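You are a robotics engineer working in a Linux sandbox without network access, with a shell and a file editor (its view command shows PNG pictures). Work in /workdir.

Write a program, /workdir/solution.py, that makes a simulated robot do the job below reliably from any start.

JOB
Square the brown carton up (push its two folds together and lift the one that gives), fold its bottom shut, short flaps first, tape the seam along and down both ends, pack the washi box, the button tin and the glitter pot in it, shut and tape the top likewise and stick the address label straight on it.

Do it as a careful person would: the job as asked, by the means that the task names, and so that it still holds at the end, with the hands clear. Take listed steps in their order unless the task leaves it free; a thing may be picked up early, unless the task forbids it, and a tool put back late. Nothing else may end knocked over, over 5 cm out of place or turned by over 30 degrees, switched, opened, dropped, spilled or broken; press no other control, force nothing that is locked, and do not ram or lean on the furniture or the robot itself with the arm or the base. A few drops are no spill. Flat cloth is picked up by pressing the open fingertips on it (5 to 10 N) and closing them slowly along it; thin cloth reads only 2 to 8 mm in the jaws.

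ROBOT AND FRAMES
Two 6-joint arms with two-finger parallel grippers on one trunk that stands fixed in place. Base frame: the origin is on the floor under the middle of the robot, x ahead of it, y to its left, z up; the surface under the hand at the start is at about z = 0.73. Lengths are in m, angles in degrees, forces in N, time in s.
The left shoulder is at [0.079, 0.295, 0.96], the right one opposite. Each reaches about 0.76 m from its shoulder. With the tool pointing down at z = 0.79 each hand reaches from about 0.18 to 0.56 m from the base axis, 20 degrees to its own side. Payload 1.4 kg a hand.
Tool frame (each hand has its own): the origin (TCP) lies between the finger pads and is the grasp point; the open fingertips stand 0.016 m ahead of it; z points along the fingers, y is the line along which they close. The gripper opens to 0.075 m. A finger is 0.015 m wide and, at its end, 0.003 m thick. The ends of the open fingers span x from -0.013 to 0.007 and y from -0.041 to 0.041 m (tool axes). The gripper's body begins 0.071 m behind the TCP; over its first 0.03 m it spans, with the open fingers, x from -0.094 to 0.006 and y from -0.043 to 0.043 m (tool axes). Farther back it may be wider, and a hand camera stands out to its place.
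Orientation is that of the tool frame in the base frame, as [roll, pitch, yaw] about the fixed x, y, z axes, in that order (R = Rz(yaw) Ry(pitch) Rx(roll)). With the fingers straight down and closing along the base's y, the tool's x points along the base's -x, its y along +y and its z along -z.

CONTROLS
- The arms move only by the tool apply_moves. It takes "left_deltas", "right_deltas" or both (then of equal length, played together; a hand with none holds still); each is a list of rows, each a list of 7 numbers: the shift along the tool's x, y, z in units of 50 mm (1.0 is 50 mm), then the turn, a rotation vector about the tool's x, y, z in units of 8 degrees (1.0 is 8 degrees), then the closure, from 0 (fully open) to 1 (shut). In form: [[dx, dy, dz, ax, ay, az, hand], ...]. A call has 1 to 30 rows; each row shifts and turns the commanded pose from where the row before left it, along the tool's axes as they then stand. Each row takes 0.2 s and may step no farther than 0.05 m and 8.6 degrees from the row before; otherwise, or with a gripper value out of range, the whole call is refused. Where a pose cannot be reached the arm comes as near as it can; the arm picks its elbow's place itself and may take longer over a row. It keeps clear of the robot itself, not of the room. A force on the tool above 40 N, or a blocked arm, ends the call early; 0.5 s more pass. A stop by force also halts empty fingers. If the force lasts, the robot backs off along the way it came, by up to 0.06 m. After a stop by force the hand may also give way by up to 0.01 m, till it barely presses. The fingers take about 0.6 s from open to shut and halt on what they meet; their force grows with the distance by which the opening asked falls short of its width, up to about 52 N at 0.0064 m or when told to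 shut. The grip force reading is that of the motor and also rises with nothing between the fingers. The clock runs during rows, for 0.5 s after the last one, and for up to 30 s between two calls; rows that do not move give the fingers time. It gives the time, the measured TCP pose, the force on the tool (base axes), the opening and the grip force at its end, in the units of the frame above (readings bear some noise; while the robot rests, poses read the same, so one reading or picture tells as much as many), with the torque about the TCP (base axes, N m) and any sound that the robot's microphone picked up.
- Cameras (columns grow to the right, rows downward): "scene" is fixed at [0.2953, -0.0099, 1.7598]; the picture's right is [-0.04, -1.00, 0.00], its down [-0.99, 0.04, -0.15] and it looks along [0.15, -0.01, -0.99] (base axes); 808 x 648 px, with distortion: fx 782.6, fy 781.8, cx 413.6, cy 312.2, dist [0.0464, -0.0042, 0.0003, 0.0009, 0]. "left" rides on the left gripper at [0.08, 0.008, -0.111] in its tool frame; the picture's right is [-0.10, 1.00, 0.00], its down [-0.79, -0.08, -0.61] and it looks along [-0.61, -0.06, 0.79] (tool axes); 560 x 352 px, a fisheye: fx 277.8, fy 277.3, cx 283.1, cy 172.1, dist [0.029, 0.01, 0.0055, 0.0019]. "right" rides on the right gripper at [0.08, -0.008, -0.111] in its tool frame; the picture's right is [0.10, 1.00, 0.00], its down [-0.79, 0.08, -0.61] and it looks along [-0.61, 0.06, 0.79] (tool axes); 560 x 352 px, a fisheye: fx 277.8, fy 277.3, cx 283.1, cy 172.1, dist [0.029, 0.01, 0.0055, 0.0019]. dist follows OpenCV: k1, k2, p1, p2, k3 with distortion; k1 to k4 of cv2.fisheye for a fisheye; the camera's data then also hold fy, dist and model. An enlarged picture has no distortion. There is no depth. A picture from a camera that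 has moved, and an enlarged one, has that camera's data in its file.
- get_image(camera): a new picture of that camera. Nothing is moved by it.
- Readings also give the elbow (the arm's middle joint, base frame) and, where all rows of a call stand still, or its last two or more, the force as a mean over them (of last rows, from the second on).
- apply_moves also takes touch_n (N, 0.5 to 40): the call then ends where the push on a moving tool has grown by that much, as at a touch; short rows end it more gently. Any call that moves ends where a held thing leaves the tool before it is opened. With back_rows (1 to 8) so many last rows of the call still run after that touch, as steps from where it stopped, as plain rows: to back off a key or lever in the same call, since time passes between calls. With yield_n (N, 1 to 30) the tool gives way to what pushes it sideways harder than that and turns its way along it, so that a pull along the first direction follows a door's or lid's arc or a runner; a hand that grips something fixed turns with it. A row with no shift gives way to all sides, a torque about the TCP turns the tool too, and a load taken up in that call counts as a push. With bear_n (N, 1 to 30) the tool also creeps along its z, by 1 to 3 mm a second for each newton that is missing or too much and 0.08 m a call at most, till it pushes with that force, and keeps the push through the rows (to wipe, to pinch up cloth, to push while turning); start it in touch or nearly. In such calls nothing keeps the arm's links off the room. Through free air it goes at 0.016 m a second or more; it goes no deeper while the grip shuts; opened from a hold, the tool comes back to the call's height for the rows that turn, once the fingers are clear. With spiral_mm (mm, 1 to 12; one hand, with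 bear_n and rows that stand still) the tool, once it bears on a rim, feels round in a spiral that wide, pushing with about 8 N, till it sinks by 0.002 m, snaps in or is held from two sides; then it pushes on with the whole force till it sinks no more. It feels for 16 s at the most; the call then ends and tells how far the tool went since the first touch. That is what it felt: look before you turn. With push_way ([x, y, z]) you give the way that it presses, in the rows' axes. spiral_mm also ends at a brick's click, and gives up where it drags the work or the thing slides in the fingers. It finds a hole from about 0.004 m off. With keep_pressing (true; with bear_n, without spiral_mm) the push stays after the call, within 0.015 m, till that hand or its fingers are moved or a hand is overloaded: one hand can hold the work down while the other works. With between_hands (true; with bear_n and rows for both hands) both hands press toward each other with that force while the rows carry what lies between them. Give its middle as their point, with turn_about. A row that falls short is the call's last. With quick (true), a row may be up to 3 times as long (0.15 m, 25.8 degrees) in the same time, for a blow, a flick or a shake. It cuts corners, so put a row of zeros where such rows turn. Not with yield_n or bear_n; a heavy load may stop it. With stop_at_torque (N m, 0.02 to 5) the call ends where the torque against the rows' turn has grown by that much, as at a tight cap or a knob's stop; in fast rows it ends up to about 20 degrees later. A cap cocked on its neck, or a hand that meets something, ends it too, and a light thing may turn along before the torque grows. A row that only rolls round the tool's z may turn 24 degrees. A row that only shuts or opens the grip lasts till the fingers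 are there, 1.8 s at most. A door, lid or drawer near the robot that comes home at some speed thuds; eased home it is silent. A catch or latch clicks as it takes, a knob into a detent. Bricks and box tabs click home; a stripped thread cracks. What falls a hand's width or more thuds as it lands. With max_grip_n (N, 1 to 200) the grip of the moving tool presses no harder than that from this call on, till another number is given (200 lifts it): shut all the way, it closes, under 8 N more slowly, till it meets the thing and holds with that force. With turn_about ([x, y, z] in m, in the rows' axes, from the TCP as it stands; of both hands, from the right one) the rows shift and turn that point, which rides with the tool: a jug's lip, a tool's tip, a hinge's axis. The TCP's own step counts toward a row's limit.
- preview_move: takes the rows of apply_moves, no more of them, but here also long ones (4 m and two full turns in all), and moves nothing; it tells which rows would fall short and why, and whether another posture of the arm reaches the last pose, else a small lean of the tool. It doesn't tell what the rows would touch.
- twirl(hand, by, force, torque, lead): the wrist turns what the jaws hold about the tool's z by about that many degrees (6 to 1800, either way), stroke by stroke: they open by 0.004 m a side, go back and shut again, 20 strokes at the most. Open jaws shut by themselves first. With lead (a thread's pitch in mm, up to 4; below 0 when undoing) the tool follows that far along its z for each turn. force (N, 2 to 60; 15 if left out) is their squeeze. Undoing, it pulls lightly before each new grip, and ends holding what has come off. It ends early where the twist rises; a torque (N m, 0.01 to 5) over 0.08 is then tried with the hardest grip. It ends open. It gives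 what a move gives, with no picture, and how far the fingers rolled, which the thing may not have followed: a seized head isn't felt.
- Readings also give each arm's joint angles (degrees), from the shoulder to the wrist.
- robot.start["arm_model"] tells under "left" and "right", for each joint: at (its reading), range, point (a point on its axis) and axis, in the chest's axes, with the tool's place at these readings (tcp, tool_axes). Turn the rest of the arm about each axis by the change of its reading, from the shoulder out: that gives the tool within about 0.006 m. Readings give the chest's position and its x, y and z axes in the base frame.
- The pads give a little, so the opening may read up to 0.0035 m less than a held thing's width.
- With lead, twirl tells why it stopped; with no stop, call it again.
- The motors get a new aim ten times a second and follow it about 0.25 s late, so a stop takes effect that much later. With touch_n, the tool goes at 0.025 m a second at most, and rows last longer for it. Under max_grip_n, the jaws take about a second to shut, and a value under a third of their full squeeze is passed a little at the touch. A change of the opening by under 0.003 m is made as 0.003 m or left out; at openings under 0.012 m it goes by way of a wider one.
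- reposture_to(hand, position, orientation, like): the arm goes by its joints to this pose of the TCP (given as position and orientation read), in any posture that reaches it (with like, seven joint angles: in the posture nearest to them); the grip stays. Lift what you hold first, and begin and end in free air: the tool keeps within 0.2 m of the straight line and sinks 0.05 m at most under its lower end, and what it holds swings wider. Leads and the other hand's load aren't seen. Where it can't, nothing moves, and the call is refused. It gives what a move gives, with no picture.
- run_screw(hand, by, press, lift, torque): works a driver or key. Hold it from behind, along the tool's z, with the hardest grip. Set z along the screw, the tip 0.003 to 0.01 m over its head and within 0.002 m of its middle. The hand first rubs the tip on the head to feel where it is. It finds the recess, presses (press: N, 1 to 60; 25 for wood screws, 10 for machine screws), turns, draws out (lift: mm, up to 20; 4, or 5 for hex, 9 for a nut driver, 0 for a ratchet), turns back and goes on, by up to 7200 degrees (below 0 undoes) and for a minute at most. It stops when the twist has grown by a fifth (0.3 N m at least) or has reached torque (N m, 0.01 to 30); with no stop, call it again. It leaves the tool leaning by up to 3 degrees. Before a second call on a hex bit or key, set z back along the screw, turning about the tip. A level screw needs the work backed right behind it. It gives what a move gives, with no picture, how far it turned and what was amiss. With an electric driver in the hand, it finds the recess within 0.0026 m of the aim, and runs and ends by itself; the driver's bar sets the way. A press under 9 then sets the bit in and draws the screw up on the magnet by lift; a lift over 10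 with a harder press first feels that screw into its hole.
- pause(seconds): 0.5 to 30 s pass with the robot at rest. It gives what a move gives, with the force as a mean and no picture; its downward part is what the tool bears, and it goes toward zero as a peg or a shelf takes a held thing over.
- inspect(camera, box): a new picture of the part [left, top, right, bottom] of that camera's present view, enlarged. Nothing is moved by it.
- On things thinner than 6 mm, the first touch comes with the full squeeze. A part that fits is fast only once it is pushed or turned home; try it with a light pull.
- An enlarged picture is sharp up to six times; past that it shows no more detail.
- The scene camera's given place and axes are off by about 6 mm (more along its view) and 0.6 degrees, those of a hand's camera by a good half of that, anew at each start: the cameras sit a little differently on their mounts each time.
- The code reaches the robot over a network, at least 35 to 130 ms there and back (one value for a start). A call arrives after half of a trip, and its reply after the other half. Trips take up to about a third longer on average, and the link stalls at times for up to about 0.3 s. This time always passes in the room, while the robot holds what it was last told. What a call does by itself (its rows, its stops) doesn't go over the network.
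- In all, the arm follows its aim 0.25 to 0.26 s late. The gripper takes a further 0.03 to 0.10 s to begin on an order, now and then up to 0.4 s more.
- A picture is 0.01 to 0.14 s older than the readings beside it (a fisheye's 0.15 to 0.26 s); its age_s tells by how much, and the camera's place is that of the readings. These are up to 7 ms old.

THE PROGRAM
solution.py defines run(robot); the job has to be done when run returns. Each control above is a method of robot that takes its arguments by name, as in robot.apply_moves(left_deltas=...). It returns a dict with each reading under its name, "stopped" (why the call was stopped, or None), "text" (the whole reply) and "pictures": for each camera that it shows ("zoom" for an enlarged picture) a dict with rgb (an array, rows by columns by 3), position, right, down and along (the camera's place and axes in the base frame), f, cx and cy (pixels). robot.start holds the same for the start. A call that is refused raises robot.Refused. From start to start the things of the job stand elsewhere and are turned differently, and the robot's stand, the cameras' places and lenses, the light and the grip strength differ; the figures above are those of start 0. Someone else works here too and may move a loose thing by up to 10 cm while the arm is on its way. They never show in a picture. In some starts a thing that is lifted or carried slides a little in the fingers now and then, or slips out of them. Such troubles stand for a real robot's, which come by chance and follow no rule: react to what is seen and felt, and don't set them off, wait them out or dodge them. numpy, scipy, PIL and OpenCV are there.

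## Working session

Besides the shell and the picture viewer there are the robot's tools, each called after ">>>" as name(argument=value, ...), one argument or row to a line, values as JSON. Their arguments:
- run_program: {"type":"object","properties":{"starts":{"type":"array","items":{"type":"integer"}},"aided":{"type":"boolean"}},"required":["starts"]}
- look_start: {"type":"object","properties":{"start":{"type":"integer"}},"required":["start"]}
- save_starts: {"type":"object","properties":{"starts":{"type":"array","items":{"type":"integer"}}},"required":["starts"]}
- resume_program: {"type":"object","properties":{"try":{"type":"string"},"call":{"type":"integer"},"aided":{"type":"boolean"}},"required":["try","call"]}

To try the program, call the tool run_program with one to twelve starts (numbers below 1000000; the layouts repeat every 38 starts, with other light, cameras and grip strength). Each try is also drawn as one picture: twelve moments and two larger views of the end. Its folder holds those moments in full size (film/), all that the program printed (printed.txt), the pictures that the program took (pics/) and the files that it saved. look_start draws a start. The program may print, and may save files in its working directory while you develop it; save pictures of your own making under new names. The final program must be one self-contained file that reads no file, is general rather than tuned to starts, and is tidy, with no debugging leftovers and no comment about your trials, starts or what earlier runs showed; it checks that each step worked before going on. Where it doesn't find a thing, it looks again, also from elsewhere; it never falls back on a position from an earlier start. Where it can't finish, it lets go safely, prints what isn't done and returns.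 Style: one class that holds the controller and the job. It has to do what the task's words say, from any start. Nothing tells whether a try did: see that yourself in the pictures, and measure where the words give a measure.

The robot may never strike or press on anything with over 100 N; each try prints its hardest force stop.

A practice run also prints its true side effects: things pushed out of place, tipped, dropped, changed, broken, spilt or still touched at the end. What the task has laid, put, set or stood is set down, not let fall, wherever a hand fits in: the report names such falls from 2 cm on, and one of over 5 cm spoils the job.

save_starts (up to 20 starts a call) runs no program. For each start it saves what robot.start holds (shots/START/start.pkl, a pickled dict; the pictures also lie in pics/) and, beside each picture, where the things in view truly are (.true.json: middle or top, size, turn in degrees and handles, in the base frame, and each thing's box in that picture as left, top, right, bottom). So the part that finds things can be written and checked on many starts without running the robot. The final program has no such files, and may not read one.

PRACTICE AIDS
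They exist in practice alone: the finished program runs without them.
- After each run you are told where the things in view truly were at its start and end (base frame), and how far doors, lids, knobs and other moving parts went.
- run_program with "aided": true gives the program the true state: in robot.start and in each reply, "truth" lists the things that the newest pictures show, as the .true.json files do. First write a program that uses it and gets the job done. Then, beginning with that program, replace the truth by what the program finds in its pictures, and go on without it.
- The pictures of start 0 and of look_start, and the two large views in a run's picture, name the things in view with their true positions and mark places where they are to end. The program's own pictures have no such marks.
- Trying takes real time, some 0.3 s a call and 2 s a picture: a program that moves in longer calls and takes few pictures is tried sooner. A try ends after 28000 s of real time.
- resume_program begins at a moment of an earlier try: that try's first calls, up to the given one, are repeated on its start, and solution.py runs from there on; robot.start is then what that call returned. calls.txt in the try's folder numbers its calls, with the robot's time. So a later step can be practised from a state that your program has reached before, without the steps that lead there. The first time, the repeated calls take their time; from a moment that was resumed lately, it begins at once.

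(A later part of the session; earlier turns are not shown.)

```bash
cd /workdir && cat src/50_tape.py; cat dev/wrap.py | head -75; cat dev/sm dev/lg2
```

```text
    # The tape gun

    def gun_grasp(self, handle, yaw, hold, up=0):
        """The pose that holds the lying gun by its handle. hold gives the tool's axes in those of the gun."""
        return handle + turn(Z, yaw) @ GUN_GRIP + up * Z, turn(Z, yaw) @ hold

    def best_hold(self, *places):
        """A hold with which the right hand reaches the gun at each of these places."""
        def worth(hold):
            poses = [self.gun_grasp(*place, hold, up) for place in places for up in (0, 0.08)]
            return min(min(margin('right', *pose), 500 * clearance(*pose, self.others()), 8) for pose in poses)

        return max((turn(Y, -lean) @ turn(Z, roll) @ DOWN for roll in (0, 180) for lean in (25, 10, 35, -5, -20)), key=worth)

    def gun_lies_at(self, place):
        return np.linalg.norm(self.gun[0] - place[0]) < 0.03 and abs(wrap(self.gun[1] - place[1])) < 12

    def grip_gun(self, hold, back=0, force=200):
        """Closes the fingers on the gun's handle, so far back from the usual spot."""
        def grasp(up):
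            return self.gun_grasp(self.gun[0] - back * turn(Z, self.gun[1]) @ X, self.gun[1], hold, up)

        expected, flipped = self.gun, self.flipped
        self.closure['right'] = OPEN
        self.travel('right', *grasp(0.08))
        self.trim('right')
        if not (self.sight_gun() and self.gun_lies_at(expected) and self.flipped == flipped):
            raise InterruptedError('the tape gun is not where it was')
        self.gun_home = self.gun_home or self.gun
        self.move(0.015, right=[grasp(0.05), grasp(0)])
        self.grip(force, right=SHUT)
        if abs(self.now['right_opening'] - HANDLE_WIDTH) > 0.006:
            self.grip(right=OPEN)
            raise InterruptedError('the fingers missed the handle of the tape gun')

    def take_gun(self, hold):
        self.grip_gun(hold)
        self.hold, self.load['right'] = hold, (hold.T @ (GUN_MIDDLE - GUN_GRIP), GUN_WEIGHT * Z)
        self.shift(0.015, right=0.075 * Z)

    def lay_gun(self, place):
        self.pivot['right'] = FINGERTIP * Z
        self.swing(right=self.gun_grasp(*place, self.hold, 0.075))
        self.move(0.015, right=self.gun_grasp(*place, self.hold, 0.035))
        self.trim('right')
        self.move(0.008, right=self.gun_grasp(*place, self.hold, 0.005))
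        self.load['right'] = 0 * Z, 0 * Z
        self.move(0.004, 2, right=self.gun_grasp(*place, self.hold))
        self.grip(right=OPEN)
        self.gun, self.hold = place, None
        self.shift(right=0.12 * Z)

    def turn_gun_over(self):
        """Lifts the gun loosely by the end of its handle till it hangs, and lowers it onto its other side."""
        def propped(nose, angle, up=0):
            handle, yaw = self.gun_rest
            return self.gun_grasp(handle + (nose - 0.27 * cos(angle)) * turn(Z, yaw) @ X, yaw, other, 0.25 * sin(angle) + up)

        hold = self.best_hold(self.gun)
        other = CARRYING_HOLD if hold[0, 0] > 0 else TAPING_HOLD
        self.grip_gun(hold, 0.065, 15)
        position, axes = self.goal['right']
        inward = (np.array([0.06, -0.3, 0]) - position) * [1, 1, 0]
        self.move(0.012, right=(position + 0.29 * Z + inward * max(1 - 0.4 / np.linalg.norm(inward), 0), axes))
        self.swing(right=propped(0.05, 90, 0.04))
        self.wait(2)
        self.move(0.01, right=[propped(*stage) for stage in ((0.05, 90), (0.05, 70), (0.05, 50), (0.07, 35), (0.14, 15), (0.205, 0))])
        self.grip(right=OPEN)
        self.gun = self.gun_rest
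        self.lift(0.12, 'right')

    def bring_gun(self, place):
        """Sees to it that the gun lies at a place, the right way up."""
        def carry():
            if self.flipped:
                return self.turn_gun_over()
            self.take_gun(self.best_hold(self.gun, place))
            self.lay_gun(place)

        def there():
            self.find_gun()
            return self.gun_lies_at(place) and not self.flipped

        if not there():
            self.insist('moving the tape gun', carry, there, 6)

    def roller_at(self, across, along, up):
        """The tool pose that puts the middle of the hanging gun's roller at a point by the seam."""
        gun = turn(Z, self.yaw) @ turn(X, 20) @ axes_from(-X, -Z)
        return self.at(across, along, up) + gun @ (GUN_GRIP - ROLLER), gun @ TAPING_HOLD

    def hold_down(self):
        """Presses both long flaps shut under the open left fingers, and looks how far the carton has swayed."""
        axes = slanting('left', 48, -1, self.yaw) @ turn(Z, 180)
        self.closure['left'] = OPEN
        self.swing(left=tip(self.at(0, 0.07, 0.1), axes), right=PARKED['right'])
        self.move(left=tip(self.at(0, 0.07, 0.06), axes))
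        self.trim('left')
        self.move(0.008, left=tip(self.at(0, 0.07, 0.03), axes))
        for force in (20, 25, 30):
            self.move(0.008, left=(*tip(self.at(0, 0.07, 0), axes), -force * Z))
            if self.now['left_contact_force'][2] > 19:
                break
        self.middle, self.yaw = fit_held_carton(self.look(self.middle, 0.45), self.middle, self.yaw, self.level)

    def roller_reading(self):
        """Where the roller is read to be, from the middle of the carton's rim."""
        return (self.tip_of('right') - self.middle) @ turn(Z, self.yaw)

    def roll(self, along, up, inward=0, down=0, step=0.005):
        """Takes the roller to a point, pushing with these forces, and steers it back toward its track."""
        push = inward * turn(Z, self.yaw) @ Y - down * Z
        self.move(step, right=(*self.roller_at(self.track + self.steer, along, up), push))
        self.steer += 0.4 * (self.track - self.roller_reading()[0]) * (inward > 0)

    def roll_up_end(self):
        """Rolls up the carton's end and over its edge. Returns where along the seam the roller met the end."""
        end = -HALF_LENGTH - ROLLER_RADIUS
        self.swing(right=self.roller_at(0, end - 0.07, 0.05))
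        self.move(right=[self.roller_at(0, end - 0.04, 0.02), self.roller_at(self.track, end - 0.035, -0.058)])
        self.trim('right')
        self.steer = -0.003
        self.roll(end, -0.058, 12, step=0.008)
        self.roll(end, -0.024, 12)
        end = self.roller_reading()[1] - 0.011
        for up in np.arange(-0.014, 0.025, 0.006):
            self.roll(end, up, 9)
            if self.roller_reading()[1] > end + 0.028:
                return end
        raise InterruptedError('the roller did not get over the edge')

    def roll_along_seam(self, end):
        """Presses the roller onto the seam, rolls it back nearly to the edge and then on past the middle."""
        self.steer = 0.007
        self.roll(end + 0.035, self.roller_reading()[2], step=0.012)
        self.roll(end + 0.035, ROLLER_RADIUS - 0.004, 3, 12, 0.008)
        top = np.clip(self.roller_reading()[2], 0, 0.02) - 0.004
        for along in np.arange(0.027, 0.005, -0.005):
            if self.roller_reading()[1] > end + 0.03:
                self.roll(end + along, top, 3, 12)
        for along in np.linspace(end + 0.06, 0.025, 4):
            self.steer -= 0.003
            self.roll(along, top, 3, 12, 0.007)
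            if self.lag('right')[2] < -0.012:
                raise InterruptedError('the roller ran off the carton')

    def tape_half(self):
        """Rolls tape up the right end of the carton and along the seam past the middle, then tears it off."""
        self.bring_gun(self.gun_rest)
        self.hold_down()
        self.take_gun(TAPING_HOLD)
        self.shift(right=0.1 * Z)
        self.pivot['right'] = TAPING_HOLD.T @ (ROLLER - GUN_GRIP)
        self.roll_along_seam(self.roll_up_end())
        self.move(0.015, right=[(*self.roller_at(0, 0.02, 0.04), 0 * Z), self.roller_at(0, -0.02, 0.1)])
        self.move(right=self.roller_at(0, -HALF_LENGTH - 0.08, 0.07))
        self.lay_gun(self.gun_rest)
        self.lift(0.1, 'left')

    def half_taped(self):
        """Whether tape runs without a gap up the right end and along the shut seam to its middle."""
        def cover(camera, start, end):
            way = np.arange(start, end, 0.002)
            points = grid(np.arange(-0.06, 0.061, 0.002), np.maximum(way, 0) - HALF_LENGTH, np.minimum(way, 0))
            return tape_cover(camera, self.middle + points @ turn(Z, self.yaw).T)

        scene = self.find_carton()
        side = self.peek('right', self.at(0, -HALF_LENGTH, -0.01), self.at(-0.01, -HALF_LENGTH - 0.16, 0.11))
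        return cover(side, -0.036, 0.026) > 0.92 and max(cover(camera, 0.015, HALF_LENGTH) for camera in (side, scene)) > 0.95

# ---------------------------------------------------------------- dev
import pickle, glob, copy
np.set_printoptions(precision=3,suppress=True,linewidth=220)
class Proxy:
    def __init__(s,robot,dev): s._r=robot;s._d=dev;s.start=robot.start;s.Refused=robot.Refused
    def __getattr__(s,k):
        f=getattr(s._r,k)
        def call(**kw):
            r=f(**kw);s._d.n+=1;s._d.after(k,kw,r);s._d.save();return r
        return call
SKIP={'robot','now','f','sf','n','start'}
class Dev(Packer):
    aided=True
    def __init__(s,robot,run=None,call=0,old=False):
        s.n=call;ME[:]=[s];s._lf=open('looks.pkl','wb');s.f=open('log.txt','w');s.sf=open('state.pkl','wb');s.truth={};s.watch=True
        for t in robot.start.get('truth',[]): s.truth[t['name']]=t
        Packer.__init__(s,Proxy(robot,s))
        if run:
            f=open(glob.glob(f'/workdir/runs/{run}/state.pkl')[0],'rb');now=s.truth
            if 1:
                try:
                    while True:
                        n,d,r=pickle.load(f)
                        if n==call: s.__dict__.update(d);st=r
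                except EOFError: pass
            if hasattr(s,'things'): s.things={n:Block(*q) for n,q in s.things.items()}
            s.truth.update(now if type(robot).__name__!='Fake' else {})
            if type(robot).__name__=='Fake': robot.set(s.aim);s.now=dict(robot.r)
    def save(s):
        pickle.dump((s.n,{k:({n:tuple(q) for n,q in v.items()} if k=='things' else v) for k,v in s.__dict__.items() if k not in SKIP and not k.startswith('_') and not callable(v)},{k:v for k,v in s.now.items() if k not in('pictures','text','truth','arm_model')}),s.sf);s.sf.flush()
    def log(s,*a): print(*a,file=s.f,flush=True)
    def after(s,name,kw,r):
        for t in r.get('truth',[]): s.truth[t['name']]=t
        s._last=r.get('truth',[])
        if name in('get_image','inspect') and not s.fake(): s.note(name,kw,r)
        if name!='apply_moves': return s.log(f'{s.n:3d} {name}',*[v for v in kw.values()])
        import sys
        f=sys._getframe(2)
        while f.f_code.co_name in('play','move','swing','shift','grip','trim','through','lift'): last=f.f_code.co_name;f=f.f_back
        s.now=r
        for h in HANDS:
            if h+'_deltas' not in kw: continue
            p,R=s.pose(h);t=p+R@s.pivot[h];a=s.goal[h]
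            s.log(f"{s.n:3d} {r['clock']:.0f} {f.f_code.co_name[:9]}:{last[:2]} {h[0]}",np.round(t*1000).astype(int),'e',np.round((t-a[0]-a[1]@s.pivot[h])*1000).astype(int),np.round(turn_vector(R@a[1].T)).astype(int),'F',np.round(r[h+'_contact_force']).astype(int),'o',round(r[h+'_opening']*1000),'m',round(margin(h,*s.aim[h])),r['stopped'] or '',*[f'{k[:70]}:{str(v)[:90]}' for k,v in r.items() if k not in('stopped','text','clock','truth','pictures','arm_model') and not k.startswith(('left_','right_','chest')) and 'allow' not in k and 'so far' not in k])
        if s.watch and 'truth' in r: s.angles()
    def angles(s):
        T=s.truth;n=lambda k:round(T.get('brown carton '+k,{}).get('now',-999));t=T.get('brown carton',{})
        line=' '.join(map(str,['      wall',n('left wall'),'B',[n(k+' bottom flap') for k in('left','right','front','back')],'T',[n(k+' top flap') for k in('left','right','front','back')],T.get('brown carton inside',{}).get('top'),t.get('yaw'),t.get('tilt')])).replace(', ',',')
        if line!=getattr(s,'_line',''): s.log(line);s._line=line
    def fake(s): return type(s.robot._r).__name__=='Fake'
    def note(s,name,kw,r):
        import sys
        f=sys._getframe(2);names=[]
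        while f and len(names)<6: names.append(f.f_code.co_name);f=f.f_back
        names=[n for n in names if n not in('look','glance','call','after','<lambda>','views','search')]
        pickle.dump(dict(n=s.n,by=names,cam=kw.get('camera'),kind=name,truth=r.get('truth'),all=copy.deepcopy(s.truth),pose={h:s.pose(h) for h in HANDS},opening={h:s.now[h+'_opening'] for h in HANDS},
            **{k:getattr(s,k,None) for k in('middle','yaw','place','gun','level','flaps','hold','wood','eye_error','label')},things={n:tuple(q) for n,q in s.things.items()}),s._lf);s._lf.flush()
    def true_rim(s,z):
        c=[];T={t['name']:t for t in s._last};ref=s.truth['brown carton inside']['top'] if 'brown carton inside' in T else None
        if 'brown carton inside' in T: t=T['brown carton inside'];c=[(np.array(t['top']),t['yaw'])]
        W={n:np.array(t['centre']) for n,t in T.items() if n=='brown carton' or n.startswith('brown') and(n.endswith('wall') or n.endswith('flap'))}
        if ref is None: ref=np.mean(list(W.values()),0)
        for n,t in T.items():
            if n=='brown carton': yaw=t['yaw'];d=0.0817*turn(Z,yaw)@Y
            elif n.startswith('brown') and n.endswith('wall'):
                v=np.array(t['centre'])-t['pivot'];yaw=np.degrees(np.arctan2(v[1],v[0]));d=turn(Z,yaw)@Y*(0.0817 if 'back' in n else 0.1117);yaw+=0 if 'back' in n else 90
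            else: continue
            c.append((min((np.array(t['centre'])+k*d for k in(1,-1)),key=lambda p:np.linalg.norm((p-ref)[:2])),yaw))
        if not c:
            for n,t in T.items():
                if n.endswith('flap') and('front' in n or 'back' in n) and t['pivot'][2]>z-0.02:
                    v=np.array(t['centre'])-t['pivot'];d=unit(v*[1,1,0]);c.append((np.array(t['pivot'])+0.0817*d,np.degrees(np.arctan2(d[1],d[0]))+90))
        y0=c[0][1];return np.r_[np.mean([p for p,_ in c],0)[:2],z],wrap(y0+np.mean([wrap(y-y0,180) for _,y in c])+90,180)
    def seen(s): return {t['name']:t for t in getattr(s,'_last',[])}
#!/bin/bash
# summary of a run's log: dev/sm 076_start13 [pattern]
cd /workdir; sed 's/\[ */[/g; s/  */ /g; s/-999/?/g; s/array//g; s/np.float64//g' runs/$1*/log.txt | grep -E "${2:-^ (carton|trouble|held|eye|gun|taped|thing|packed|recover|draw|label|LABEL)|stopped|out of|leant}" | grep -v "recover:" | cut -c1-${3:-170}
#!/bin/bash
# dev/lg2 RUN FROM TO [width]
cd /workdir; sed 's/\[ */[/g; s/  */ /g; s/-999/?/g; s/^ //' runs/$1/log.txt | awk -v a=$2 -v b=$3 '$1~/^[0-9]+$/{p=($1>=a&&$1<=b)} p' | cut -c1-${4:-125}
```

```bash
cd /workdir && cat src/60_pack.py src/70_label.py
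```

```text
    # The goods

    def others(self, name=None):
        return [block for other, block in self.things.items() if other != name]

    def grasp(self, thing, yaw, lean):
        """The pose that takes a thing by its sides, the camera toward yaw + 180 and lowered by the lean."""
        length, width, height = thing.size
        offset = [0.45 * (width - length), 0, FINGERTIP * cos(lean) - 0.011 - 0.2 * height]
        return thing.top + turn(Z, yaw) @ offset, leaning('left', 0, lean, yaw)

    def best_grasp(self, hand, name, thing, leans):
        """Worth, yaw and lean of the best way to take a thing. The worth is below zero where there is none."""
        def worth(yaw, lean):
            position, axes = self.grasp(thing, yaw, lean)
            reach = min(margin(hand, position + up * Z, axes) for up in (0, 0.07)) - 2
            return reach if reach < 0 else min(1.5 * reach, 1000 * clearance(position, axes, blocks) - 5, 20) * (1 - abs(lean) / 150)

        blocks = self.others(name)
        yaws = range(-180, 180, 12) if thing.size[0] == thing.size[1] else (thing.yaw, thing.yaw + 180)
        return max((worth(yaw, lean), yaw, lean) for yaw in yaws for lean in leans)

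    def take(self, hand, name, yaw, lean):
        """Lifts a thing a little. False where it turns out to lie elsewhere."""
        thing = self.things[name]
        position, axes = self.grasp(thing, yaw, lean)
        self.closure[hand] = OPEN
        self.travel(hand, position + 0.065 * Z, axes)
        self.trim(hand)
        seen = fit_thing(self.glance(hand), name, thing.top, 0.12)
        if not seen:
            raise InterruptedError(f'the {name} is not where it was')
        if np.linalg.norm(seen.top - thing.top) > 0.025 or abs(wrap(seen.yaw - thing.yaw, 180)) > 12:
            self.things[name] = seen
            return False
        self.move(0.012, **{hand: [(position + seen.top - thing.top + up * Z, axes) for up in (0.045, 0)]})
        self.grip(12, **{hand: SHUT})
        self.shift(0.015, **{hand: 0.07 * Z})
        if abs(self.now[hand + '_opening'] - GOODS[name][1]) > 0.008:
            self.shift(0.015, **{hand: -0.07 * Z})
            self.grip(**{hand: OPEN})
            raise InterruptedError(f'the fingers missed the {name}')
        return True

    def travel(self, hand, position, axes):
        """Goes to a pose by way of a height that clears the open carton."""
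        self.rise(hand)
        self.swing(**{hand: (np.r_[position[:2], self.ceiling(position)], axes)})
        if self.ceiling(position) > position[2]:
            self.move(**{hand: (position, axes)})

    def rise(self, *hands):
        for hand in hands:
            height = self.ceiling(self.goal[hand][0]) - self.goal[hand][0][2]
            if height > 0:
                self.lift(height, hand)

    def ceiling(self, position):
        near = distance(np.r_[position[:2], TABLE], self.things['carton'])
        return max(position[2], np.interp(near, [0.1, 0.2], [self.things['carton'].top[2] + 0.07, 0.9]), 0.9)

    def set_down(self, hand, name, pose):
        """Lowers a held thing from a little above a pose, lets go of it and draws the hand up."""
        self.move(0.015, **{hand: (pose[0] + 0.02 * Z, pose[1])})
        self.trim(hand)
        self.move(0.006, **{hand: (pose[0] - 0.002 * Z, pose[1])})
        self.grip(**{hand: 1 - (GOODS[name][1] + 0.012) / 0.075})
        self.shift(0.015, **{hand: 0.055 * Z})

    def free_spot(self, hand, name, lean):
        """Where a hand at this lean can put a thing so that the right hand can take it for the carton."""
        best = 0, None, None
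        for x in self.place[0] + np.arange(-0.05, 0.11, 0.035):
            for y in np.arange(-0.145, -0.04, 0.02):
                for yaw in range(-120, 121, 30):
                    spot = Block(np.array([x, y, TABLE + GOODS[name][2]]), yaw, GOODS[name])
                    position, axes = self.grasp(spot, yaw, lean)
                    worth = min(1.5 * margin(hand, position + 0.07 * Z, axes) - 3, 1.5 * margin(hand, position, axes) - 3,
                                1000 * clearance(position, axes, self.others(name)) - 5, 25,
                                1000 * min(distance(spot.top, block) for block in self.others(name)) - 500 * spot.size[0] - 15)
                    if worth > best[0]:
                        worth = min(worth, self.best_grasp('right', name, spot, [SLOTS[name][2]])[0])
                        best = max(best, (worth, spot, yaw), key=lambda choice: choice[0])
        return best[1:]

    def bring_near(self, hand, name, yaw, lean):
        """Moves a thing to where the right hand reaches it with the fingers down."""
        spot, turned = self.free_spot(hand, name, lean)
        if spot is None:
            raise RuntimeError(f'there is no room for the {name} beside the carton')
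        if self.take(hand, name, yaw, lean):
            position, axes = self.grasp(spot, turned, lean)
            self.travel(hand, position + 0.06 * Z, axes)
            self.set_down(hand, name, (position, axes))
            self.things[name] = spot

    def draw_near(self, name):
        """Draws a thing that no hand can take toward the left arm, under its fingertips."""
        def pressing(point, roll):
            heading = np.degrees(np.arctan2(point[1] - 0.3, point[0] - 0.06))
            poses = [tip(point, leaning('left', 0, lean, heading) @ turn(Z, roll)) for lean in range(10, 61, 5)]
            return next((pose for pose in poses if margin('left', pose[0] + 0.04 * Z, pose[1]) > 5), poses[-1])

        def worth(by, roll):
            way = [thing.top + part * by for part in (0, 0.33, 0.67, 1)]
            room = min(min(distance(point, block) for point in way[1:] for block in blocks) - thing.size[0] / 2,
                       *(clearance(*pressing(point, roll), blocks) for point in way))
            return 4 * min(room, 0.015) - max(np.hypot(way[-1][0] - 0.06, way[-1][1] - 0.3), 0.5) - 0.1 * np.linalg.norm(by)

        thing, blocks = self.things[name], self.others(name)
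        by, roll = max(((length * turn(Z, heading) @ X, roll) for length in (0.05, 0.1, 0.15, 0.2)
                        for heading in range(90, 271, 15) for roll in (-90, 90)), key=lambda choice: worth(*choice))
        position, axes = pressing(thing.top, roll)
        self.closure['left'] = SHUT
        self.travel('left', position + 0.03 * Z, axes)
        self.trim('left')
        self.move(0.008, left=[(position, axes)] + [(*pressing(thing.top + part * by, roll), -7 * Z) for part in (0, 0.33, 0.67, 1)])
        self.move(left=(*pressing(thing.top + by + 0.05 * Z, roll), 0 * Z))

    def put_in(self, name, yaw):
        """Takes a thing with the right hand and sets it on the carton's floor."""
        across, along, lean = SLOTS[name]

        def over(across, along, up):
            spot = Block(self.at(across, along, 0) * [1, 1, 0] + (FLOOR + GOODS[name][2] + up) * Z, 0, GOODS[name])
            return self.grasp(spot, self.yaw - 90, lean)

        entry = 0.8 * along - 0.007
        if not self.take('right', name, yaw, lean):
            return False
        self.travel('right', *over(0, entry, 0.19))
        self.trim('right')
        self.move(0.02, right=[over(0, entry, 0.07), over(across, along, 0.055)])
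        self.set_down('right', name, over(across, along, 0))
        self.move(0.02, right=[over(0, entry, 0.08), over(0, entry, 0.19)])
        return True

    def is_packed(self, name):
        """Looks into the carton for a thing."""
        camera = self.peek('right', self.at(0, 0, -WALL), self.at(0, -0.03, 0.27))
        seen = fit_thing(camera, name, np.r_[self.middle[:2], FLOOR + GOODS[name][2]], HALF_LENGTH, -0.4)
        return bool(seen) and distance(seen.top, self.things['carton']) == 0

    def advance(self, name):
        """Takes a thing one step toward the carton. True where that step has put it in."""
        thing = self.things[name]
        worth, yaw, _ = self.best_grasp('right', name, thing, [SLOTS[name][2]])
        if worth > 3:
            return self.put_in(name, yaw)
        (worth, yaw, lean), hand = max((self.best_grasp(hand, name, thing, range(20, 45, 6)), hand) for hand in HANDS)
        if worth > 0:
            self.bring_near(hand, name, yaw, lean)
        else:
            self.draw_near(name)
        return False

    def pack(self, name):
        for _ in range(10):
            try:
                self.find_carton()
                if not self.advance(name):
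                    self.rise(*HANDS)
                    continue
            except InterruptedError:
                self.recover()
            if not self.is_packed(name):
                self.find_thing(name)
                if distance(self.things[name].top, self.things['carton']) > 0:
                    continue
            del self.things[name]
            return
        raise RuntimeError(f'the {name} is not in the carton')

    # The label

    def pinch(self, middle, yaw, way, tilt, shift=0 * Z):
        """The pose that holds a label by its free end, which points toward yaw - 90, shifted in the label's axes.

        way tells from how far round the side the fingers come, how steeply, and which way the camera points."""
        side, slope, flip = way
        frame = turn(Z, yaw)
        axes = frame @ turn(Y, -slope * np.sign(side)) @ turn(X, -tilt) @ turn(Z, side) @ axes_from(Y, flip * X)
        return tip(middle + frame @ (shift + [0.018 * sin(side), -0.041 - 0.007 * abs(sin(side)), 0]), axes)

    def peeling(self, middle, yaw, way, tilt):
        """Poses above the label's free end, before it, on it, and on the way off the feeder."""
        back = -0.04 * turn(Z, way[0] / 2) @ Y
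        return [self.pinch(middle, yaw, way, tilt, shift) for shift in (
            back + 0.09 * Z, back, 0 * Z, 0.02 * Z - 0.004 * Y, 0.05 * Z - 0.012 * Y, 0.1 * Z - 0.02 * Y)]

    def laying(self, middle, yaw, way):
        """Poses that lower the drooping label till its far half lies flat."""
        way = way[0], 5 * (abs(way[0]) > 45), way[2]
        return [self.pinch(middle, yaw, way, tilt, back * Y + up * Z) for back, up, tilt in (
            (0.02, 0.11, 15), (0.018, 0.06, 15), (0.012, 0.04, 20), (0.005, 0.022, 28), (0, 0.009, 33))]

    def dabbing(self, hand, point, up=0):
        return tip(point + up * Z, leaning(hand, 25, 10))

    def plan_laying(self, hand, way, place):
        """Cost, yaw and side of the seam of the best way to lay the label on the carton at a place."""
        other, choices = HANDS[hand == 'left'], [(np.inf, 0, 1)]
        for yaw in self.yaw + np.arange(0, 360, 15):
            for flap in (np.sign(way[0]),) if abs(way[0]) > 25 else (1, -1):
                middle = np.r_[place[:2], UPRIGHT] + flap * LABEL_OFFSET * turn(Z, yaw) @ X
                poses, pin = self.laying(middle, yaw, way), self.dabbing(other, middle + 0.035 * turn(Z, yaw) @ Y)
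                reach = min(margin(hand, *poses[0]), margin(hand, *poses[-1]), margin(other, *pin))
                if reach > 9 and SIDE[hand] * poses[-1][1][1, 2] < -0.3 and gap(poses[-1], pin) > 0.01 \
                        and clearance(*poses[-1], self.others('carton')) > 0.02:
                    choices.append((abs(wrap(yaw - self.yaw, 180)) / 10 - min(reach, 25) / 2, yaw, flap))
        return min(choices)

    def plan_label(self, middle, yaw):
        """The hand, way and tilt with which to take the label, and the carton's place and yaw for laying it."""
        ways = [(side, slope, flip) for side in range(-90, 91, 10) for slope in ((0, 8, 16, 24) if side else (0,))
                for flip in ((1, -1) if abs(side) < 25 else (np.sign(side),))]
        takes = []
        for hand in HANDS:
            for way in ways:
                for tilt in range(0, 61, 10):
                    reach = min(margin(hand, *pose) for pose in self.peeling(middle, yaw, way, tilt)[1:5])
                    if reach > 4:
                        takes.append((0.4 * abs(way[0]) + max(0, tilt - 20) + 2 * way[1] - 2 * min(reach, 12), hand, way, tilt))
        for _, hand, way, tilt in sorted(takes):
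            poses = self.peeling(middle, yaw, way, tilt)[1:3]
            for y in (self.place[1], -0.25, -0.33):
                place = np.array([self.place[0], y, TABLE])
                carton = Block(place + WALL * Z, 0, (0.25, 0.25, WALL))
                if min(clearance(*pose, [carton, self.things['leaflet'], self.things['wall']]) for pose in poses) > 0.02:
                    cost, turned, flap = self.plan_laying(hand, way, place)
                    if cost < np.inf:
                        return hand, way, tilt, place, turned, flap
        raise RuntimeError('the label is out of reach')

    def peel_label(self, hand, way, tilt):
        self.find_label()
        poses = self.peeling(*self.label, way, tilt)
        self.closure[hand] = 0.47
        self.travel(hand, *poses[0])
        self.move(0.02, **{hand: poses[1]})
        self.trim(hand)
        self.trim(hand)
        self.move(0.008, **{hand: poses[2]})
        self.grip(**{hand: SHUT})
        self.move(0.008, **{hand: poses[3:]})

    def lay_label(self, hand, way, yaw, flap):
        """Lays the label on a long flap, pins it with the other hand and lets go."""
        other, yaw = HANDS[hand == 'left'], yaw + wrap(self.yaw - yaw, 180)
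        frame = turn(Z, yaw)
        middle = self.middle + 0.004 * Z + flap * LABEL_OFFSET * frame @ X
        poses = self.laying(middle, yaw, way)
        self.travel(hand, *poses[0])
        self.move(0.015, **{hand: poses[1]})
        self.trim(hand)
        self.move(0.008, **{hand: poses[2:]})
        for _ in range(3):
            seen, turned = fit_label(self.look(middle, 0.3), middle, yaw) or (middle, yaw)
            if abs(turned - yaw) < 2 and np.linalg.norm(seen - middle) < 0.006:
                break
            position, axes = self.goal[hand]
            back = turn(Z, yaw - turned)
            self.move(0.008, 3, **{hand: (middle + back @ (position - seen), back @ axes)})
        pin = middle + 0.035 * frame @ Y
        self.closure[other] = SHUT
        self.travel(other, *self.dabbing(other, pin, 0.04))
        self.trim(other)
        self.move(0.008, **{other: [self.dabbing(other, pin), (*self.dabbing(other, pin), -12 * Z)]})
        self.grip(**{hand: 0.85})
        self.shift(0.008, **{hand: frame @ [0, -0.04, 0.012]})
        self.shift(**{hand: frame @ [0, -0.03, 0.08]})
        self.park(hand)
        self.press_label(other, middle, frame)

    def press_label(self, hand, middle, frame):
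        """Dabs the label down all over, from its pinned end on."""
        dabs = [(*self.dabbing(hand, middle + 0.035 * frame @ Y, 0.014), 0 * Z)]
        for row, along in enumerate(np.linspace(0.046, -0.046, 6)):
            for across in np.array([-0.024, 0, 0.024]) * (-1) ** row:
                point = middle + frame @ [across, along, 0]
                dabs += [(*self.dabbing(hand, point, up), -force * Z) for up, force in ((0.014, 0), (0, 12), (0, 12), (0.014, 0))]
        self.move(0.012, **{hand: dabs})
        self.shift(**{hand: 0.08 * Z})

    def stick_label(self):
        self.find_label()
        hand, way, tilt, place, yaw, flap = self.plan_label(*self.label)
        self.arrange(self.place, wrap(yaw - self.yaw, 180))
        self.arrange(place, wrap(yaw - self.yaw, 180))
        self.peel_label(hand, way, tilt)
        self.lay_label(hand, way, yaw, flap)
```

```bash
cd /workdir && sed -n 76,140p dev/wrap.py | cut -c1-260; for s in 12 7; do echo == $s; dev/sm 087_start$s | tail -22; done
```

```text
    def find_carton(s,*levels):
        if s.fake():
            s.park();c=s.look();first=not hasattr(s,'level');s.level=levels[-1] if levels else s.level;t=s.truth.get('brown carton',{'centre':[.45,-.1],'yaw':-90})
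            if s.level==LYING: s.middle,s.yaw=(np.r_[t['centre'][:2],TABLE],t['yaw']+90) if not hasattr(s,'_slid') else (s.place,0)
            else: s.middle=np.r_[(s.place if levels==(LYING,UPENDED) else s.things['carton'].top)[:2],s.level]
            s.shear=90;s.flaps=np.array([60,60,60,60.]) if hasattr(s,'_folded') else np.array([60,60,0,0.]);s.things['carton']=carton_block(s.middle,s.yaw,s.shear,s.flaps);return c
        c=Packer.find_carton(s,*levels);T=s.seen();e=''
        try:
            if s.level==LYING: t=T['brown carton'];m,y=np.array(t['centre']),t['yaw']+90
            else: m,y=s.true_rim(s.level)
            e=f'err {mm(s.middle-m)[:2]} {wrap(s.yaw-y,180):.1f}'
        except Exception: pass
        s.log('      carton',{LYING:'L',UPENDED:'B',UPRIGHT:'T'}[s.level],mm(s.middle)[:2],round(s.yaw),round(s.shear),s.flaps.astype(int),e);s.angles();return c
    def slide_flat(s): Packer.slide_flat(s);s._slid=1
    def fold_long_flaps(s): Packer.fold_long_flaps(s);s._folded=1
    def turn_over(s,*a): Packer.turn_over(s,*a);s.__dict__.pop('_folded',0)
    def slide(s,place,by):
        a=Packer.slide(s,place,by)
        if s.fake(): s.yaw=wrap(s.yaw+a,180)
        return a
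    def calibrate(s):
        Packer.calibrate(s);s.log('      eye',mm(s.eye_error),'edge',s.edge)
        if s.fake(): s.eye_error*=0
    def sight_gun(s):
        if s.fake(): s.flipped=False;s.gun=s.gun if s.gun_home else (np.r_[s.truth['red tape gun']['handles'][0][:2],HANDLE_HEIGHT],s.truth['red tape gun']['yaw']) if 'handles' in s.truth.get('red tape gun',{}) else (np.array([0.456,-0.455,0.759]),-21);return 
        r=Packer.sight_gun(s);t=s.seen().get('red tape gun',{})
        s.log('      gun',r,'FLIPPED'*int(r and s.flipped),mm(s.gun[0])[:2],round(s.gun[1]),Q,*(('err',mm(s.gun[0]-t['handles'][0]),round(wrap(s.gun[1]-t['yaw']),1),t.get('tilt')) if 'handles' in t else ()));return r
    def roll_up_end(s):
        try: return Packer.roll_up_end(s)
        except InterruptedError:
            if s.fake(): return -0.125
            raise
    def insist(s,what,step,*a):
        def st():
            try: step()
            except InterruptedError as e: s.log('      trouble',what,str(e)[:70]);raise
        Packer.insist(s,what,st,*a)
    def half_taped(s):
        COVER.clear();r=Packer.half_taped(s) or s.fake();s.log('      taped',r,COVER,mm(s.track));return r
    def find_label(s):
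        if s.fake(): t=s.truth['address label'];s.search=lambda *a:(np.r_[t['centre'][:2],LABEL_HEIGHT],t['yaw'])
        Packer.find_label(s);t=s.seen().get('address label');s.log('      label',mm(s.label[0])[:2],round(s.label[1]),Q,*(('err',mm(s.label[0]-t['centre']),round(wrap(s.label[1]-t['yaw']),1)) if t else ()))
    def find_thing(s,n):
        if s.fake():
            if not hasattr(s,'place'): t=s.truth[n];s.things[n]=Block(np.r_[t['centre'][:2],MAT+GOODS[n][2]],t['yaw'],GOODS[n])
        else: Packer.find_thing(s,n)
    def is_packed(s,n):
        r=Packer.is_packed(s,n) or s.fake();s.log('      packed',n,r);return r
    def draw_near(s,name):
        s.log('      draw near',name);Packer.draw_near(s,name)
        if s.fake(): print('draw',name);s.things[name]=s.things[name]._replace(top=s.tip_of('left')-0.05*Z)
    def plan_label(s,*a):
        r=Packer.plan_label(s,*a);s.log('      label plan',r)
        if s.fake(): print('label',r)
        return r
    def recover(s): s.log('      recover');Packer.recover(s)
    def go(s,*steps):
        try:
            for k in steps: getattr(s,k)() if isinstance(k,str) else k()
            s.park()
        except (RuntimeError,InterruptedError) as e: print('STOP',str(e)[:100]);s.recover()
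    def onward(s,first):
        A='prepare open_carton close_bottom turn_carton_over pack_goods close_top stick_label put_gun_back'.split();return A[A.index(first):]
mm=lambda v:np.round(np.array(v)*1000).astype(int)
Q=0;COVER=[];ME=[]
== 12
 gun True [303 -658] 24 0.1 err [-9 -6 0] 1.3 0
 carton L [431 -198] 1 2 [0 0 0 0] 
 carton L [432 -199] 1 2 [0 0 0 0] 
 carton L [432 -210] -3 92 [0 0 0 0] err [0 -3] 0.6
 carton B [425 -191] -2 82 [2 -2 2 2] err [6 -12] 3.4
 carton B [424 -198] -4 88 [68 68 -2 -2] err [2 -6] 0.6
 carton B [423 -199] -6 90 [88 90 52 52] err [1 -3] 0.2
 carton B [432 -216] 15 91 [88 88 52 50] err [0 -2] 0.4
 gun True [303 -664] 25 0.11 err [-10 -8 0] 0.8 0
 held [2 0] 0.1 err [0 -3] 0.9
 gun True [314 -649] 25 0.14 err [1 7 0] 1.0 0
171 319 roll_up_e:mo r [482 -381 947] e [5 -10 94] [0 -1 2] F [0 -1 0] o 0 m 33 stopped in row 2 (right hand): the held thing left the tool; the commanded pose is now the
 trouble taping stopped in row 2 (right hand): the held thing left the tool; the comma
 recover
 carton B [434 -218] 15 90 [88 88 54 50] err [0 -3] 0.8
 taped False [0.52] 0
 gun False [314 -649] 25 0.07 err [-271 71 8] -102.0 176
 gun False [314 -649] 25 0.14 err [-271 71 8] -102.0 176
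 gun False [314 -649] 25 0.05 err [-271 71 8] -102.0 176
 gun False [314 -649] 25 0.05 err [-271 71 8] -102.0 176
 gun False [314 -649] 25 0.16
 recover
== 7
119 207 fold_long:mo r [492 -128 894] e [2 2 9] [1 0 0] F [-2 -1 8] o 0 m 27 the right forearm leant on something, up to 4 N:
120 210 fold_long:mo l [408 -132 948] e [-7 -4 8] [-1 2 0] F [-6 3 4] o 0 m 8 the right forearm leant on something, up to 4 N:
 carton B [459 -188] -5 87 [90 88 52 52] err [-1 -2] 1.1
 carton B [457 -210] 17 88 [90 88 52 52] err [0 -1] -0.0
 gun True [376 -657] 21 0.14 err [3 0 0] -1.7 0
 held [-1 0] 0.0 err [0 0] 1.2
 gun True [381 -662] 20 0.14 err [8 -5 0] -3.2 0
 carton B [456 -208] 17 89 [90 90 82 90] err [0 -1] -0.3
 taped True [1.0, 1.0, 1.0] 0
 carton B [458 -216] -47 88 [86 90 90 90] err [-1 0] -0.2
 carton B [458 -217] 43 90 [82 90 90 90] err [-1 2] -0.1
 carton B [466 -209] 15 89 [90 90 90 90] err [-2 3] -0.1
 gun True [370 -646] 24 0.25 err [0 2 0] -1.9 0
 held [5 0] 0.6 err [-3 1] 1.9
 gun True [378 -651] 23 0.14 err [8 -3 0] -3.2 0
 carton B [470 -211] 15 89 [90 90 90 90] err [-1 2] -0.2
 taped True [1.0, 1.0, 1.0] 0
 carton B [436 -344] 4 92 [0 10 0 14] err [-1 2] 1.1
 carton B [468 -338] 4 92 [90 18 66 90] err [99 14] -1.8
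 carton B [485 -341] 3 91 [90 90 58 90] err [99 10] -1.4
 carton B [486 -338] 2 91 [90 90 58 90] err [99 7] -0.4
 recover
```

```bash
cd /workdir && grep -n "turn_over" runs/087_start7/log.txt | head -3; dev/lg2 087_start7 268 285 | cut -c1-150 | tail -40; ls runs/087_start7/pics | tail -12; cat dev/mont.py | head -30; cat dev/keep.sh
```

```text
403:266 491 turn_over:sw l [406 -54 958] e [-4  4 -2] [ 1  0 -1] F [-3  2 -1] o 0 m 60 
404:266 491 turn_over:sw r [ 492 -379  957] e [-2 -5 -3] [-2 -1  1] F [-2  2  1] o 0 m 6 
405:267 493 turn_over:mo l [409 -74 831] e [-6  3  1] [ 1  1 -1] F [0 0 2] o 0 m 59 
268 494 turn_over:tr r [491 -356 827] e [2 -2 -3] [-1 -1 0] F [-3 0 2] o 0 m 39 
269 498 turn_over:th l [421 -110 902] e [-2 -4 -3] [-1 0 0] F [-4 9 -4] o 0 m 55 
269 498 turn_over:th r [492 -326 898] e [11 -1 -7] [-1 -3 0] F [4 -8 -4] o 0 m 29 
wall 89 B [90,90,90,90] T [1,0,1,-1] [0.445,-0.222,0.808] 108.0 75
270 502 turn_over:th l [364 -223 877] e [-9 3 -1] [1 2 0] F [1 8 3] o 0 m 50 
270 502 turn_over:th r [385 -450 878] e [12 3 0] [1 -3 -1] F [0 -8 1] o 0 m 4 
wall 89 B [90,90,90,90] T [1,1,1,-1] [0.383,-0.341,0.784] 94.0 62
271 pause 1.5
272 508 turn_over:th l [477 -227 806] e [1 0 -2] [0 0 1] F [-8 9 1] o 0 m 8 
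272 508 turn_over:th r [484 -457 807] e [8 -4 -1] [0 -2 0] F [-2 0 2] o 0 m 6 
wall 89 B [90,90,90,90] T [1,1,1,-1] [0.436,-0.346,0.738] 93.0 90
273 511 turn_over:th l [485 -183 943] e [9 -6 3] [-1 -2 1] F [-5 2 -1] o 0 m 5 
273 511 turn_over:th r [481 -508 934] e [5 -4 -6] [-1 -1 0] F [0 0 -1] o 0 m 3 
wall 89 B [90,90,90,90] T [1,1,1,-1] [0.437,-0.346,0.738] 93.0 90
274 514 park:sw l [282 285 1043] e [2 -4 3] [-1 0 1] F [0 -1 2] o 0 m 25 
274 514 park:sw r [9 -592 1035] e [1 4 -5] [1 0 1] F [-1 -2 2] o 0 m 32 
275 inspect scene [306, 21, 747, 396]
carton B [436 -344] 4 92 [0 10 0 14] err [-1 2] 1.1
276 520 turn_over:sw l [404 -177 953] e [-3 5 -3] [1 0 0] F [-5 5 -2] o 0 m 40 
276 520 turn_over:sw r [429 -513 953] e [-1 -5 -3] [-1 1 -1] F [-4 5 -2] o 0 m 5 
277 522 turn_over:mo l [405 -199 828] e [-3 4 2] [1 1 0] F [0 1 1] o 0 m 58 
277 522 turn_over:mo r [430 -490 826] e [2 -2 0] [0 0 -1] F [-6 4 -1] o 0 m 5 
278 522 turn_over:tr l [409 -204 827] e [1 -2 1] [0 0 0] F [0 1 2] o 0 m 57 
278 522 turn_over:tr r [429 -489 826] e [1 -1 0] [0 0 0] F [-6 6 0] o 0 m 4 
279 527 turn_over:th l [406 -237 895] e [-4 -5 -6] [-1 0 0] F [0 8 -3] o 0 m 24 
279 527 turn_over:th r [431 -462 890] e [5 -4 -11] [-2 -3 0] F [2 -7 -3] o 0 m 1 
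wall 89 B [90,90,90,90] T [1,1,1,-1] [0.381,-0.355,0.805] 98.0 128
280 528 turn_over:th l [363 -227 875] e [-10 0 -3] [0 2 0] F [5 2 1] o 0 m 51 
280 528 turn_over:th r [378 -454 875] e [5 0 -3] [0 -1 0] F [2 -12 0] o 0 m 3 
wall 89 B [90,90,90,90] T [1,2,1,-1] [0.331,-0.347,0.789] 96.0 129
281 pause 1.5
282 535 turn_over:th l [476 -226 805] e [0 0 -3] [0 0 1] F [-8 10 1] o 0 m 9 
282 535 turn_over:th r [475 -456 803] e [-1 -3 -5] [-1 0 1] F [3 -5 0] o 0 m 4 
wall 89 B [90,90,90,90] T [1,2,1,-1] [0.389,-0.351,0.814] 96.0 180
283 538 turn_over:th l [477 -182 937] e [1 -5 -3] [-1 -1 1] F [7 -7 -1] o 0 m 6 
283 538 turn_over:th r [472 -504 935] e [-4 -1 -5] [-1 -1 0] F [6 -5 1] o 0 m 7 
284 542 park:sw l [282 283 1045] e [2 -5 5] [-1 0 1] F [0 -1 1] o 0 m 25 
284 542 park:sw r [10 -592 1036] e [2 3 -4] [1 0 1] F [-1 -2 2] o 0 m 32 
285 inspect scene [306, 21, 747, 396]
carton B [468 -338] 4 92 [90 18 66 90] err [99 14] -1.8
302_zoom.json
302_zoom.png
305_right.json
305_right.png
316_zoom.json
316_zoom.png
327_zoom.json
327_zoom.png
338_zoom.json
338_zoom.png
349_zoom.json
349_zoom.png
import sys,glob,os
from PIL import Image, ImageDraw
# usage: mont.py run pattern [cols] [width]
def last(): return sorted(glob.glob('/workdir/runs/*'),key=lambda p:int(os.path.basename(p).split('_')[0]))[-1]
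run=sys.argv[1]
run=last() if run=='L' else glob.glob(f'/workdir/runs/{run}*')[0]
fs=[]
for p in sys.argv[2].split(','): fs+=sorted(glob.glob(f'{run}/{p}'))
cols=int(sys.argv[3]) if len(sys.argv)>3 else 2
w=int(sys.argv[4]) if len(sys.argv)>4 else 700
if len(sys.argv)>5: fs=eval('fs['+sys.argv[5]+']')
ims=[Image.open(f).convert('RGB') for f in fs]
ims=[i.resize((w,int(i.height*w/i.width)),Image.LANCZOS) for i in ims]
rows=[ims[i:i+cols] for i in range(0,len(ims),cols)]
H=sum(max(i.height for i in r) for r in rows)
W=Image.new('RGB',(w*cols,H));y=0;k=0
for r in rows:
    for j,i in enumerate(r):
        W.paste(i,(j*w,y));ImageDraw.Draw(W).text((j*w+3,y+3),os.path.basename(fs[k]),fill=(255,255,0));k+=1
    y+=max(i.height for i in r)
W.save('/workdir/tmp/m.png');print(run,len(fs),W.size)
#!/bin/bash
# copy the pictures and look records of new runs to data/
cd /workdir; mkdir -p data
for d in runs/*; do b=$(basename $d); [ -s $d/looks.pkl ] && [ -d $d/pics ] && [ ! -d data/$b ] && { mkdir data/$b; cp $d/looks.pkl $d/pics/* data/$b/; }; done; du -sh data
```

```bash
cd /workdir && python3 dev/mont.py 087_start7 "pics/316_zoom.png,pics/327_zoom.png" 2 500
```

```text
/workdir/runs/087_start7 2 (1000, 400)
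```

View /workdir/tmp/m.png

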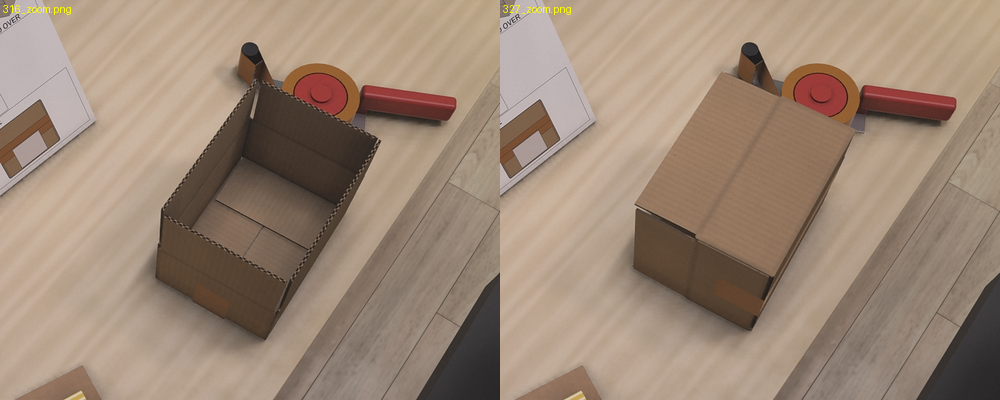

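```bash
cd /workdir && dev/sm 087_start18 | tail -32; echo ==== 1; dev/sm 087_start1 "^ (carton|trouble|wall)|stopped" | tail -42 | cut -c1-100
```

```text
 thing washi scene None -0.42 err None 4
 thing washi fishe [415 -386] 0.73 err [11 -18 -7] 2 4
 label [550 125] -159 0.58 err [-4 -1 0] 0.3
 thing glitte scene [466 219] 0.53 err [-4 1 0] 
 thing button scene [550 251] 0.7 err [-4 1 0] 
 carton T [477 -413] 1 158 [-30 0 0 0] err [48 -69] -0.6
 thing button fishe [569 241] 0.93 err [15 -9 0] 
 carton T [479 -414] -13 15 [0 -30 0 -2] err [50 -71] -15.3
 thing button fishe [412 -119] 0.82 err [5 0 0] 
 carton T [476 -411] 2 156 [-30 6 -18 0] err [47 -68] 0.4
 thing button fishe [411 -119] 0.73 err [4 0 0] 
362 718 set_down:mo r [453 -346 779] e [8 -3 6] [0 -2 1] F [-1 0 7] o 51 m 35 the right forearm leant on something, up to 9 N:
363 719 set_down:tr r [452 -345 777] e [7 -2 5] [0 -2 0] F [-2 0 11] o 51 m 35 the right forearm leant on something, up to 15 N:
364 721 set_down:mo r [446 -333 754] e [1 10 3] [3 0 -1] F [-2 3 6] o 51 m 38 the right forearm leant on something, up to 22 N:
 thing button fishe [449 -343] 0.82 err [1 -2 -10] 30
 packed button tin True
 label [550 125] -159 0.64 err [-4 -1 0] 0.3
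 thing glitte scene [466 219] 0.53 err [-4 1 0] 
 carton T [465 -615] 4 87 [0 0 0 0] err [5 -224] 2.8
 thing glitte fishe [476 217] 0.67 err [6 -1 0] 
 carton T [425 -587] -88 87 [68 68 -2 -2] err [-35 -195] -89.3
 thing glitte fishe [335 -142] 0.57 err [-10 4 0] 
 carton T [464 -615] 4 87 [0 0 0 0] err [4 -224] 2.5
 thing glitte fishe [349 -144] 0.58 err [4 2 0] 
 thing glitte fishe [503 -632] 0.81 err [7 6 -41] 89
 packed glitter pot True
 carton T [476 -582] -42 26 [0 0 0 0] err [-8 -140] -32.3
430 856 slide:mo l [475 -351 767] e [22 2 29] [-6 -4 3] F [4 6 12] o 0 m 3 the left forearm leant on something, up to 25 N:
430 856 slide:mo r [407 -662 801] e [0 -3 2] [-1 0 1] F [-3 6 1] o 0 m 7 the left forearm leant on something, up to 25 N:
431 858 slide:th l [494 -335 755] e [84 -296 -44] [-25 -23 17] F [6 -1 3] o 0 m 62 stopped in row 6 (left hand): the arm was blocked (hand on something outside); the comm
431 858 slide:th r [412 -620 796] e [-69 -314 -3] [-3 5 -26] F [-3 4 -1] o 0 m 39 stopped in row 6 (left hand): the arm was blocked (hand on something outside); the comma
 recover
==== 1
 wall 89 B [90,90,90,90] T [1,0,-4,0] [0.448,-0.177,0.901] 136.0 90
 carton B [444 -176] 46 88 [90 90 90 90] err [-3 1] 0.6
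 wall 89 B [90,90,90,90] T [1,0,-4,0] [0.447,-0.172,0.901] 135.0 90
 wall 89 B [90,90,90,90] T [1,0,-4,0] [0.453,-0.17,0.901] 105.0 90
 carton B [450 -170] 15 90 [90 90 90 90] err [-2 1] 0.7
 wall 89 B [90,90,90,90] T [1,0,-3,0] [0.453,-0.17,0.901] 105.0 90
 wall 89 B [90,90,90,90] T [1,0,2,-4] [0.46,-0.168,0.901] 105.0 90
 wall 89 B [90,90,90,90] T [1,0,2,-4] [0.461,-0.168,0.901] 105.0 90
 wall 89 B [90,90,90,90] T [1,0,3,-4] [0.461,-0.168,0.901] 105.0 90
 wall 89 B [90,90,90,90] T [1,0,3,-5] [0.462,-0.168,0.901] 105.0 90
 wall 89 B [90,90,90,90] T [1,0,3,-5] [0.462,-0.169,0.901] 105.0 90
 wall 89 B [90,90,90,90] T [1,0,-1,-1] [0.458,-0.169,0.901] 105.0 90
 carton B [454 -169] 15 90 [90 90 78 90] err [-3 0] 0.7
 wall 89 B [90,90,90,90] T [1,0,-1,-1] [0.446,-0.178,0.805] 104.0 65
 wall 89 B [90,90,90,90] T [1,0,-1,-1] [0.412,-0.337,0.803] 91.0 33
 wall 89 B [90,90,90,90] T [1,0,-1,-1] [0.437,-0.342,0.738] 93.0 90
 carton T [435 -340] 4 91 [0 2 0 0] err [-2 2] 0.6
 carton T [435 -340] 4 91 [2 2 0 0] err [-2 2] 0.6
 carton T [435 -340] 4 90 [0 2 0 0] err [-2 2] 0.9
 wall 89 B [90,90,90,90] T [1,0,-2,-1] [0.435,-0.343,0.738] 93.0 90
 wall 89 B [90,90,90,90] T [1,0,-2,-1] [0.435,-0.343,0.738] 92.0 90
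 wall 89 B [90,90,90,90] T [1,0,-2,-1] [0.429,-0.343,0.738] 92.0 90
 carton T [477 -413] 1 158 [-30 0 0 0] err [48 -69] -0.6
 carton T [479 -414] -13 15 [0 -30 0 -2] err [50 -71] -15.3
 carton T [476 -411] 2 156 [-30 6 -18 0] err [47 -68] 0.4
 wall 89 B [90,90,90,90] T [1,2,-2,-1] [0.423,-0.376,0.738] 93.0 90
 wall 89 B [90,90,90,90] T [1,1,-2,-1] [0.453,-0.381,0.738] 91.0 90
 wall 89 B [90,90,90,90] T [1,1,-2,-1] [0.455,-0.38,0.74] 91.0 92
 wall 89 B [90,90,90,90] T [1,1,-2,-1] [0.454,-0.38,0.74] 91.0 91
 wall 89 B [90,90,90,90] T [1,1,-2,-2] [0.46,-0.391,0.738] 91.0 90
 wall 89 B [90,90,90,90] T [1,1,-2,-2] [0.46,-0.392,0.738] 91.0 90
 wall 89 B [90,90,90,90] T [-2,1,-2,-2] [0.46,-0.392,0.738] 91.0 90
 carton T [465 -615] 4 87 [0 0 0 0] err [5 -224] 2.8
 carton T [425 -587] -88 87 [68 68 -2 -2] err [-35 -195] -89.3
 carton T [464 -615] 4 87 [0 0 0 0] err [4 -224] 2.5
 wall 89 B [90,90,90,90] T [-1,0,-2,-1] [0.484,-0.442,0.738] 80.0 90
 carton T [476 -582] -42 26 [0 0 0 0] err [-8 -140] -32.3
 wall 89 B [90,90,90,90] T [-1,0,-2,-1] [0.478,-0.462,0.738] 80.0 90
431 858 slide:th l [494 -335 755] e [84 -296 -44] [-25 -23 17] F [6 -1 3] o 0 m 62 stopped in row 6 
431 858 slide:th r [412 -620 796] e [-69 -314 -3] [-3 5 -26] F [-3 4 -1] o 0 m 39 stopped in row 6 (
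 wall 89 B [90,90,90,90] T [-1,0,-2,-1] [0.478,-0.463,0.738] 80.0 90
 wall 89 B [90,90,90,90] T [-1,0,-2,-1] [0.476,-0.467,0.738] 81.0 90
```

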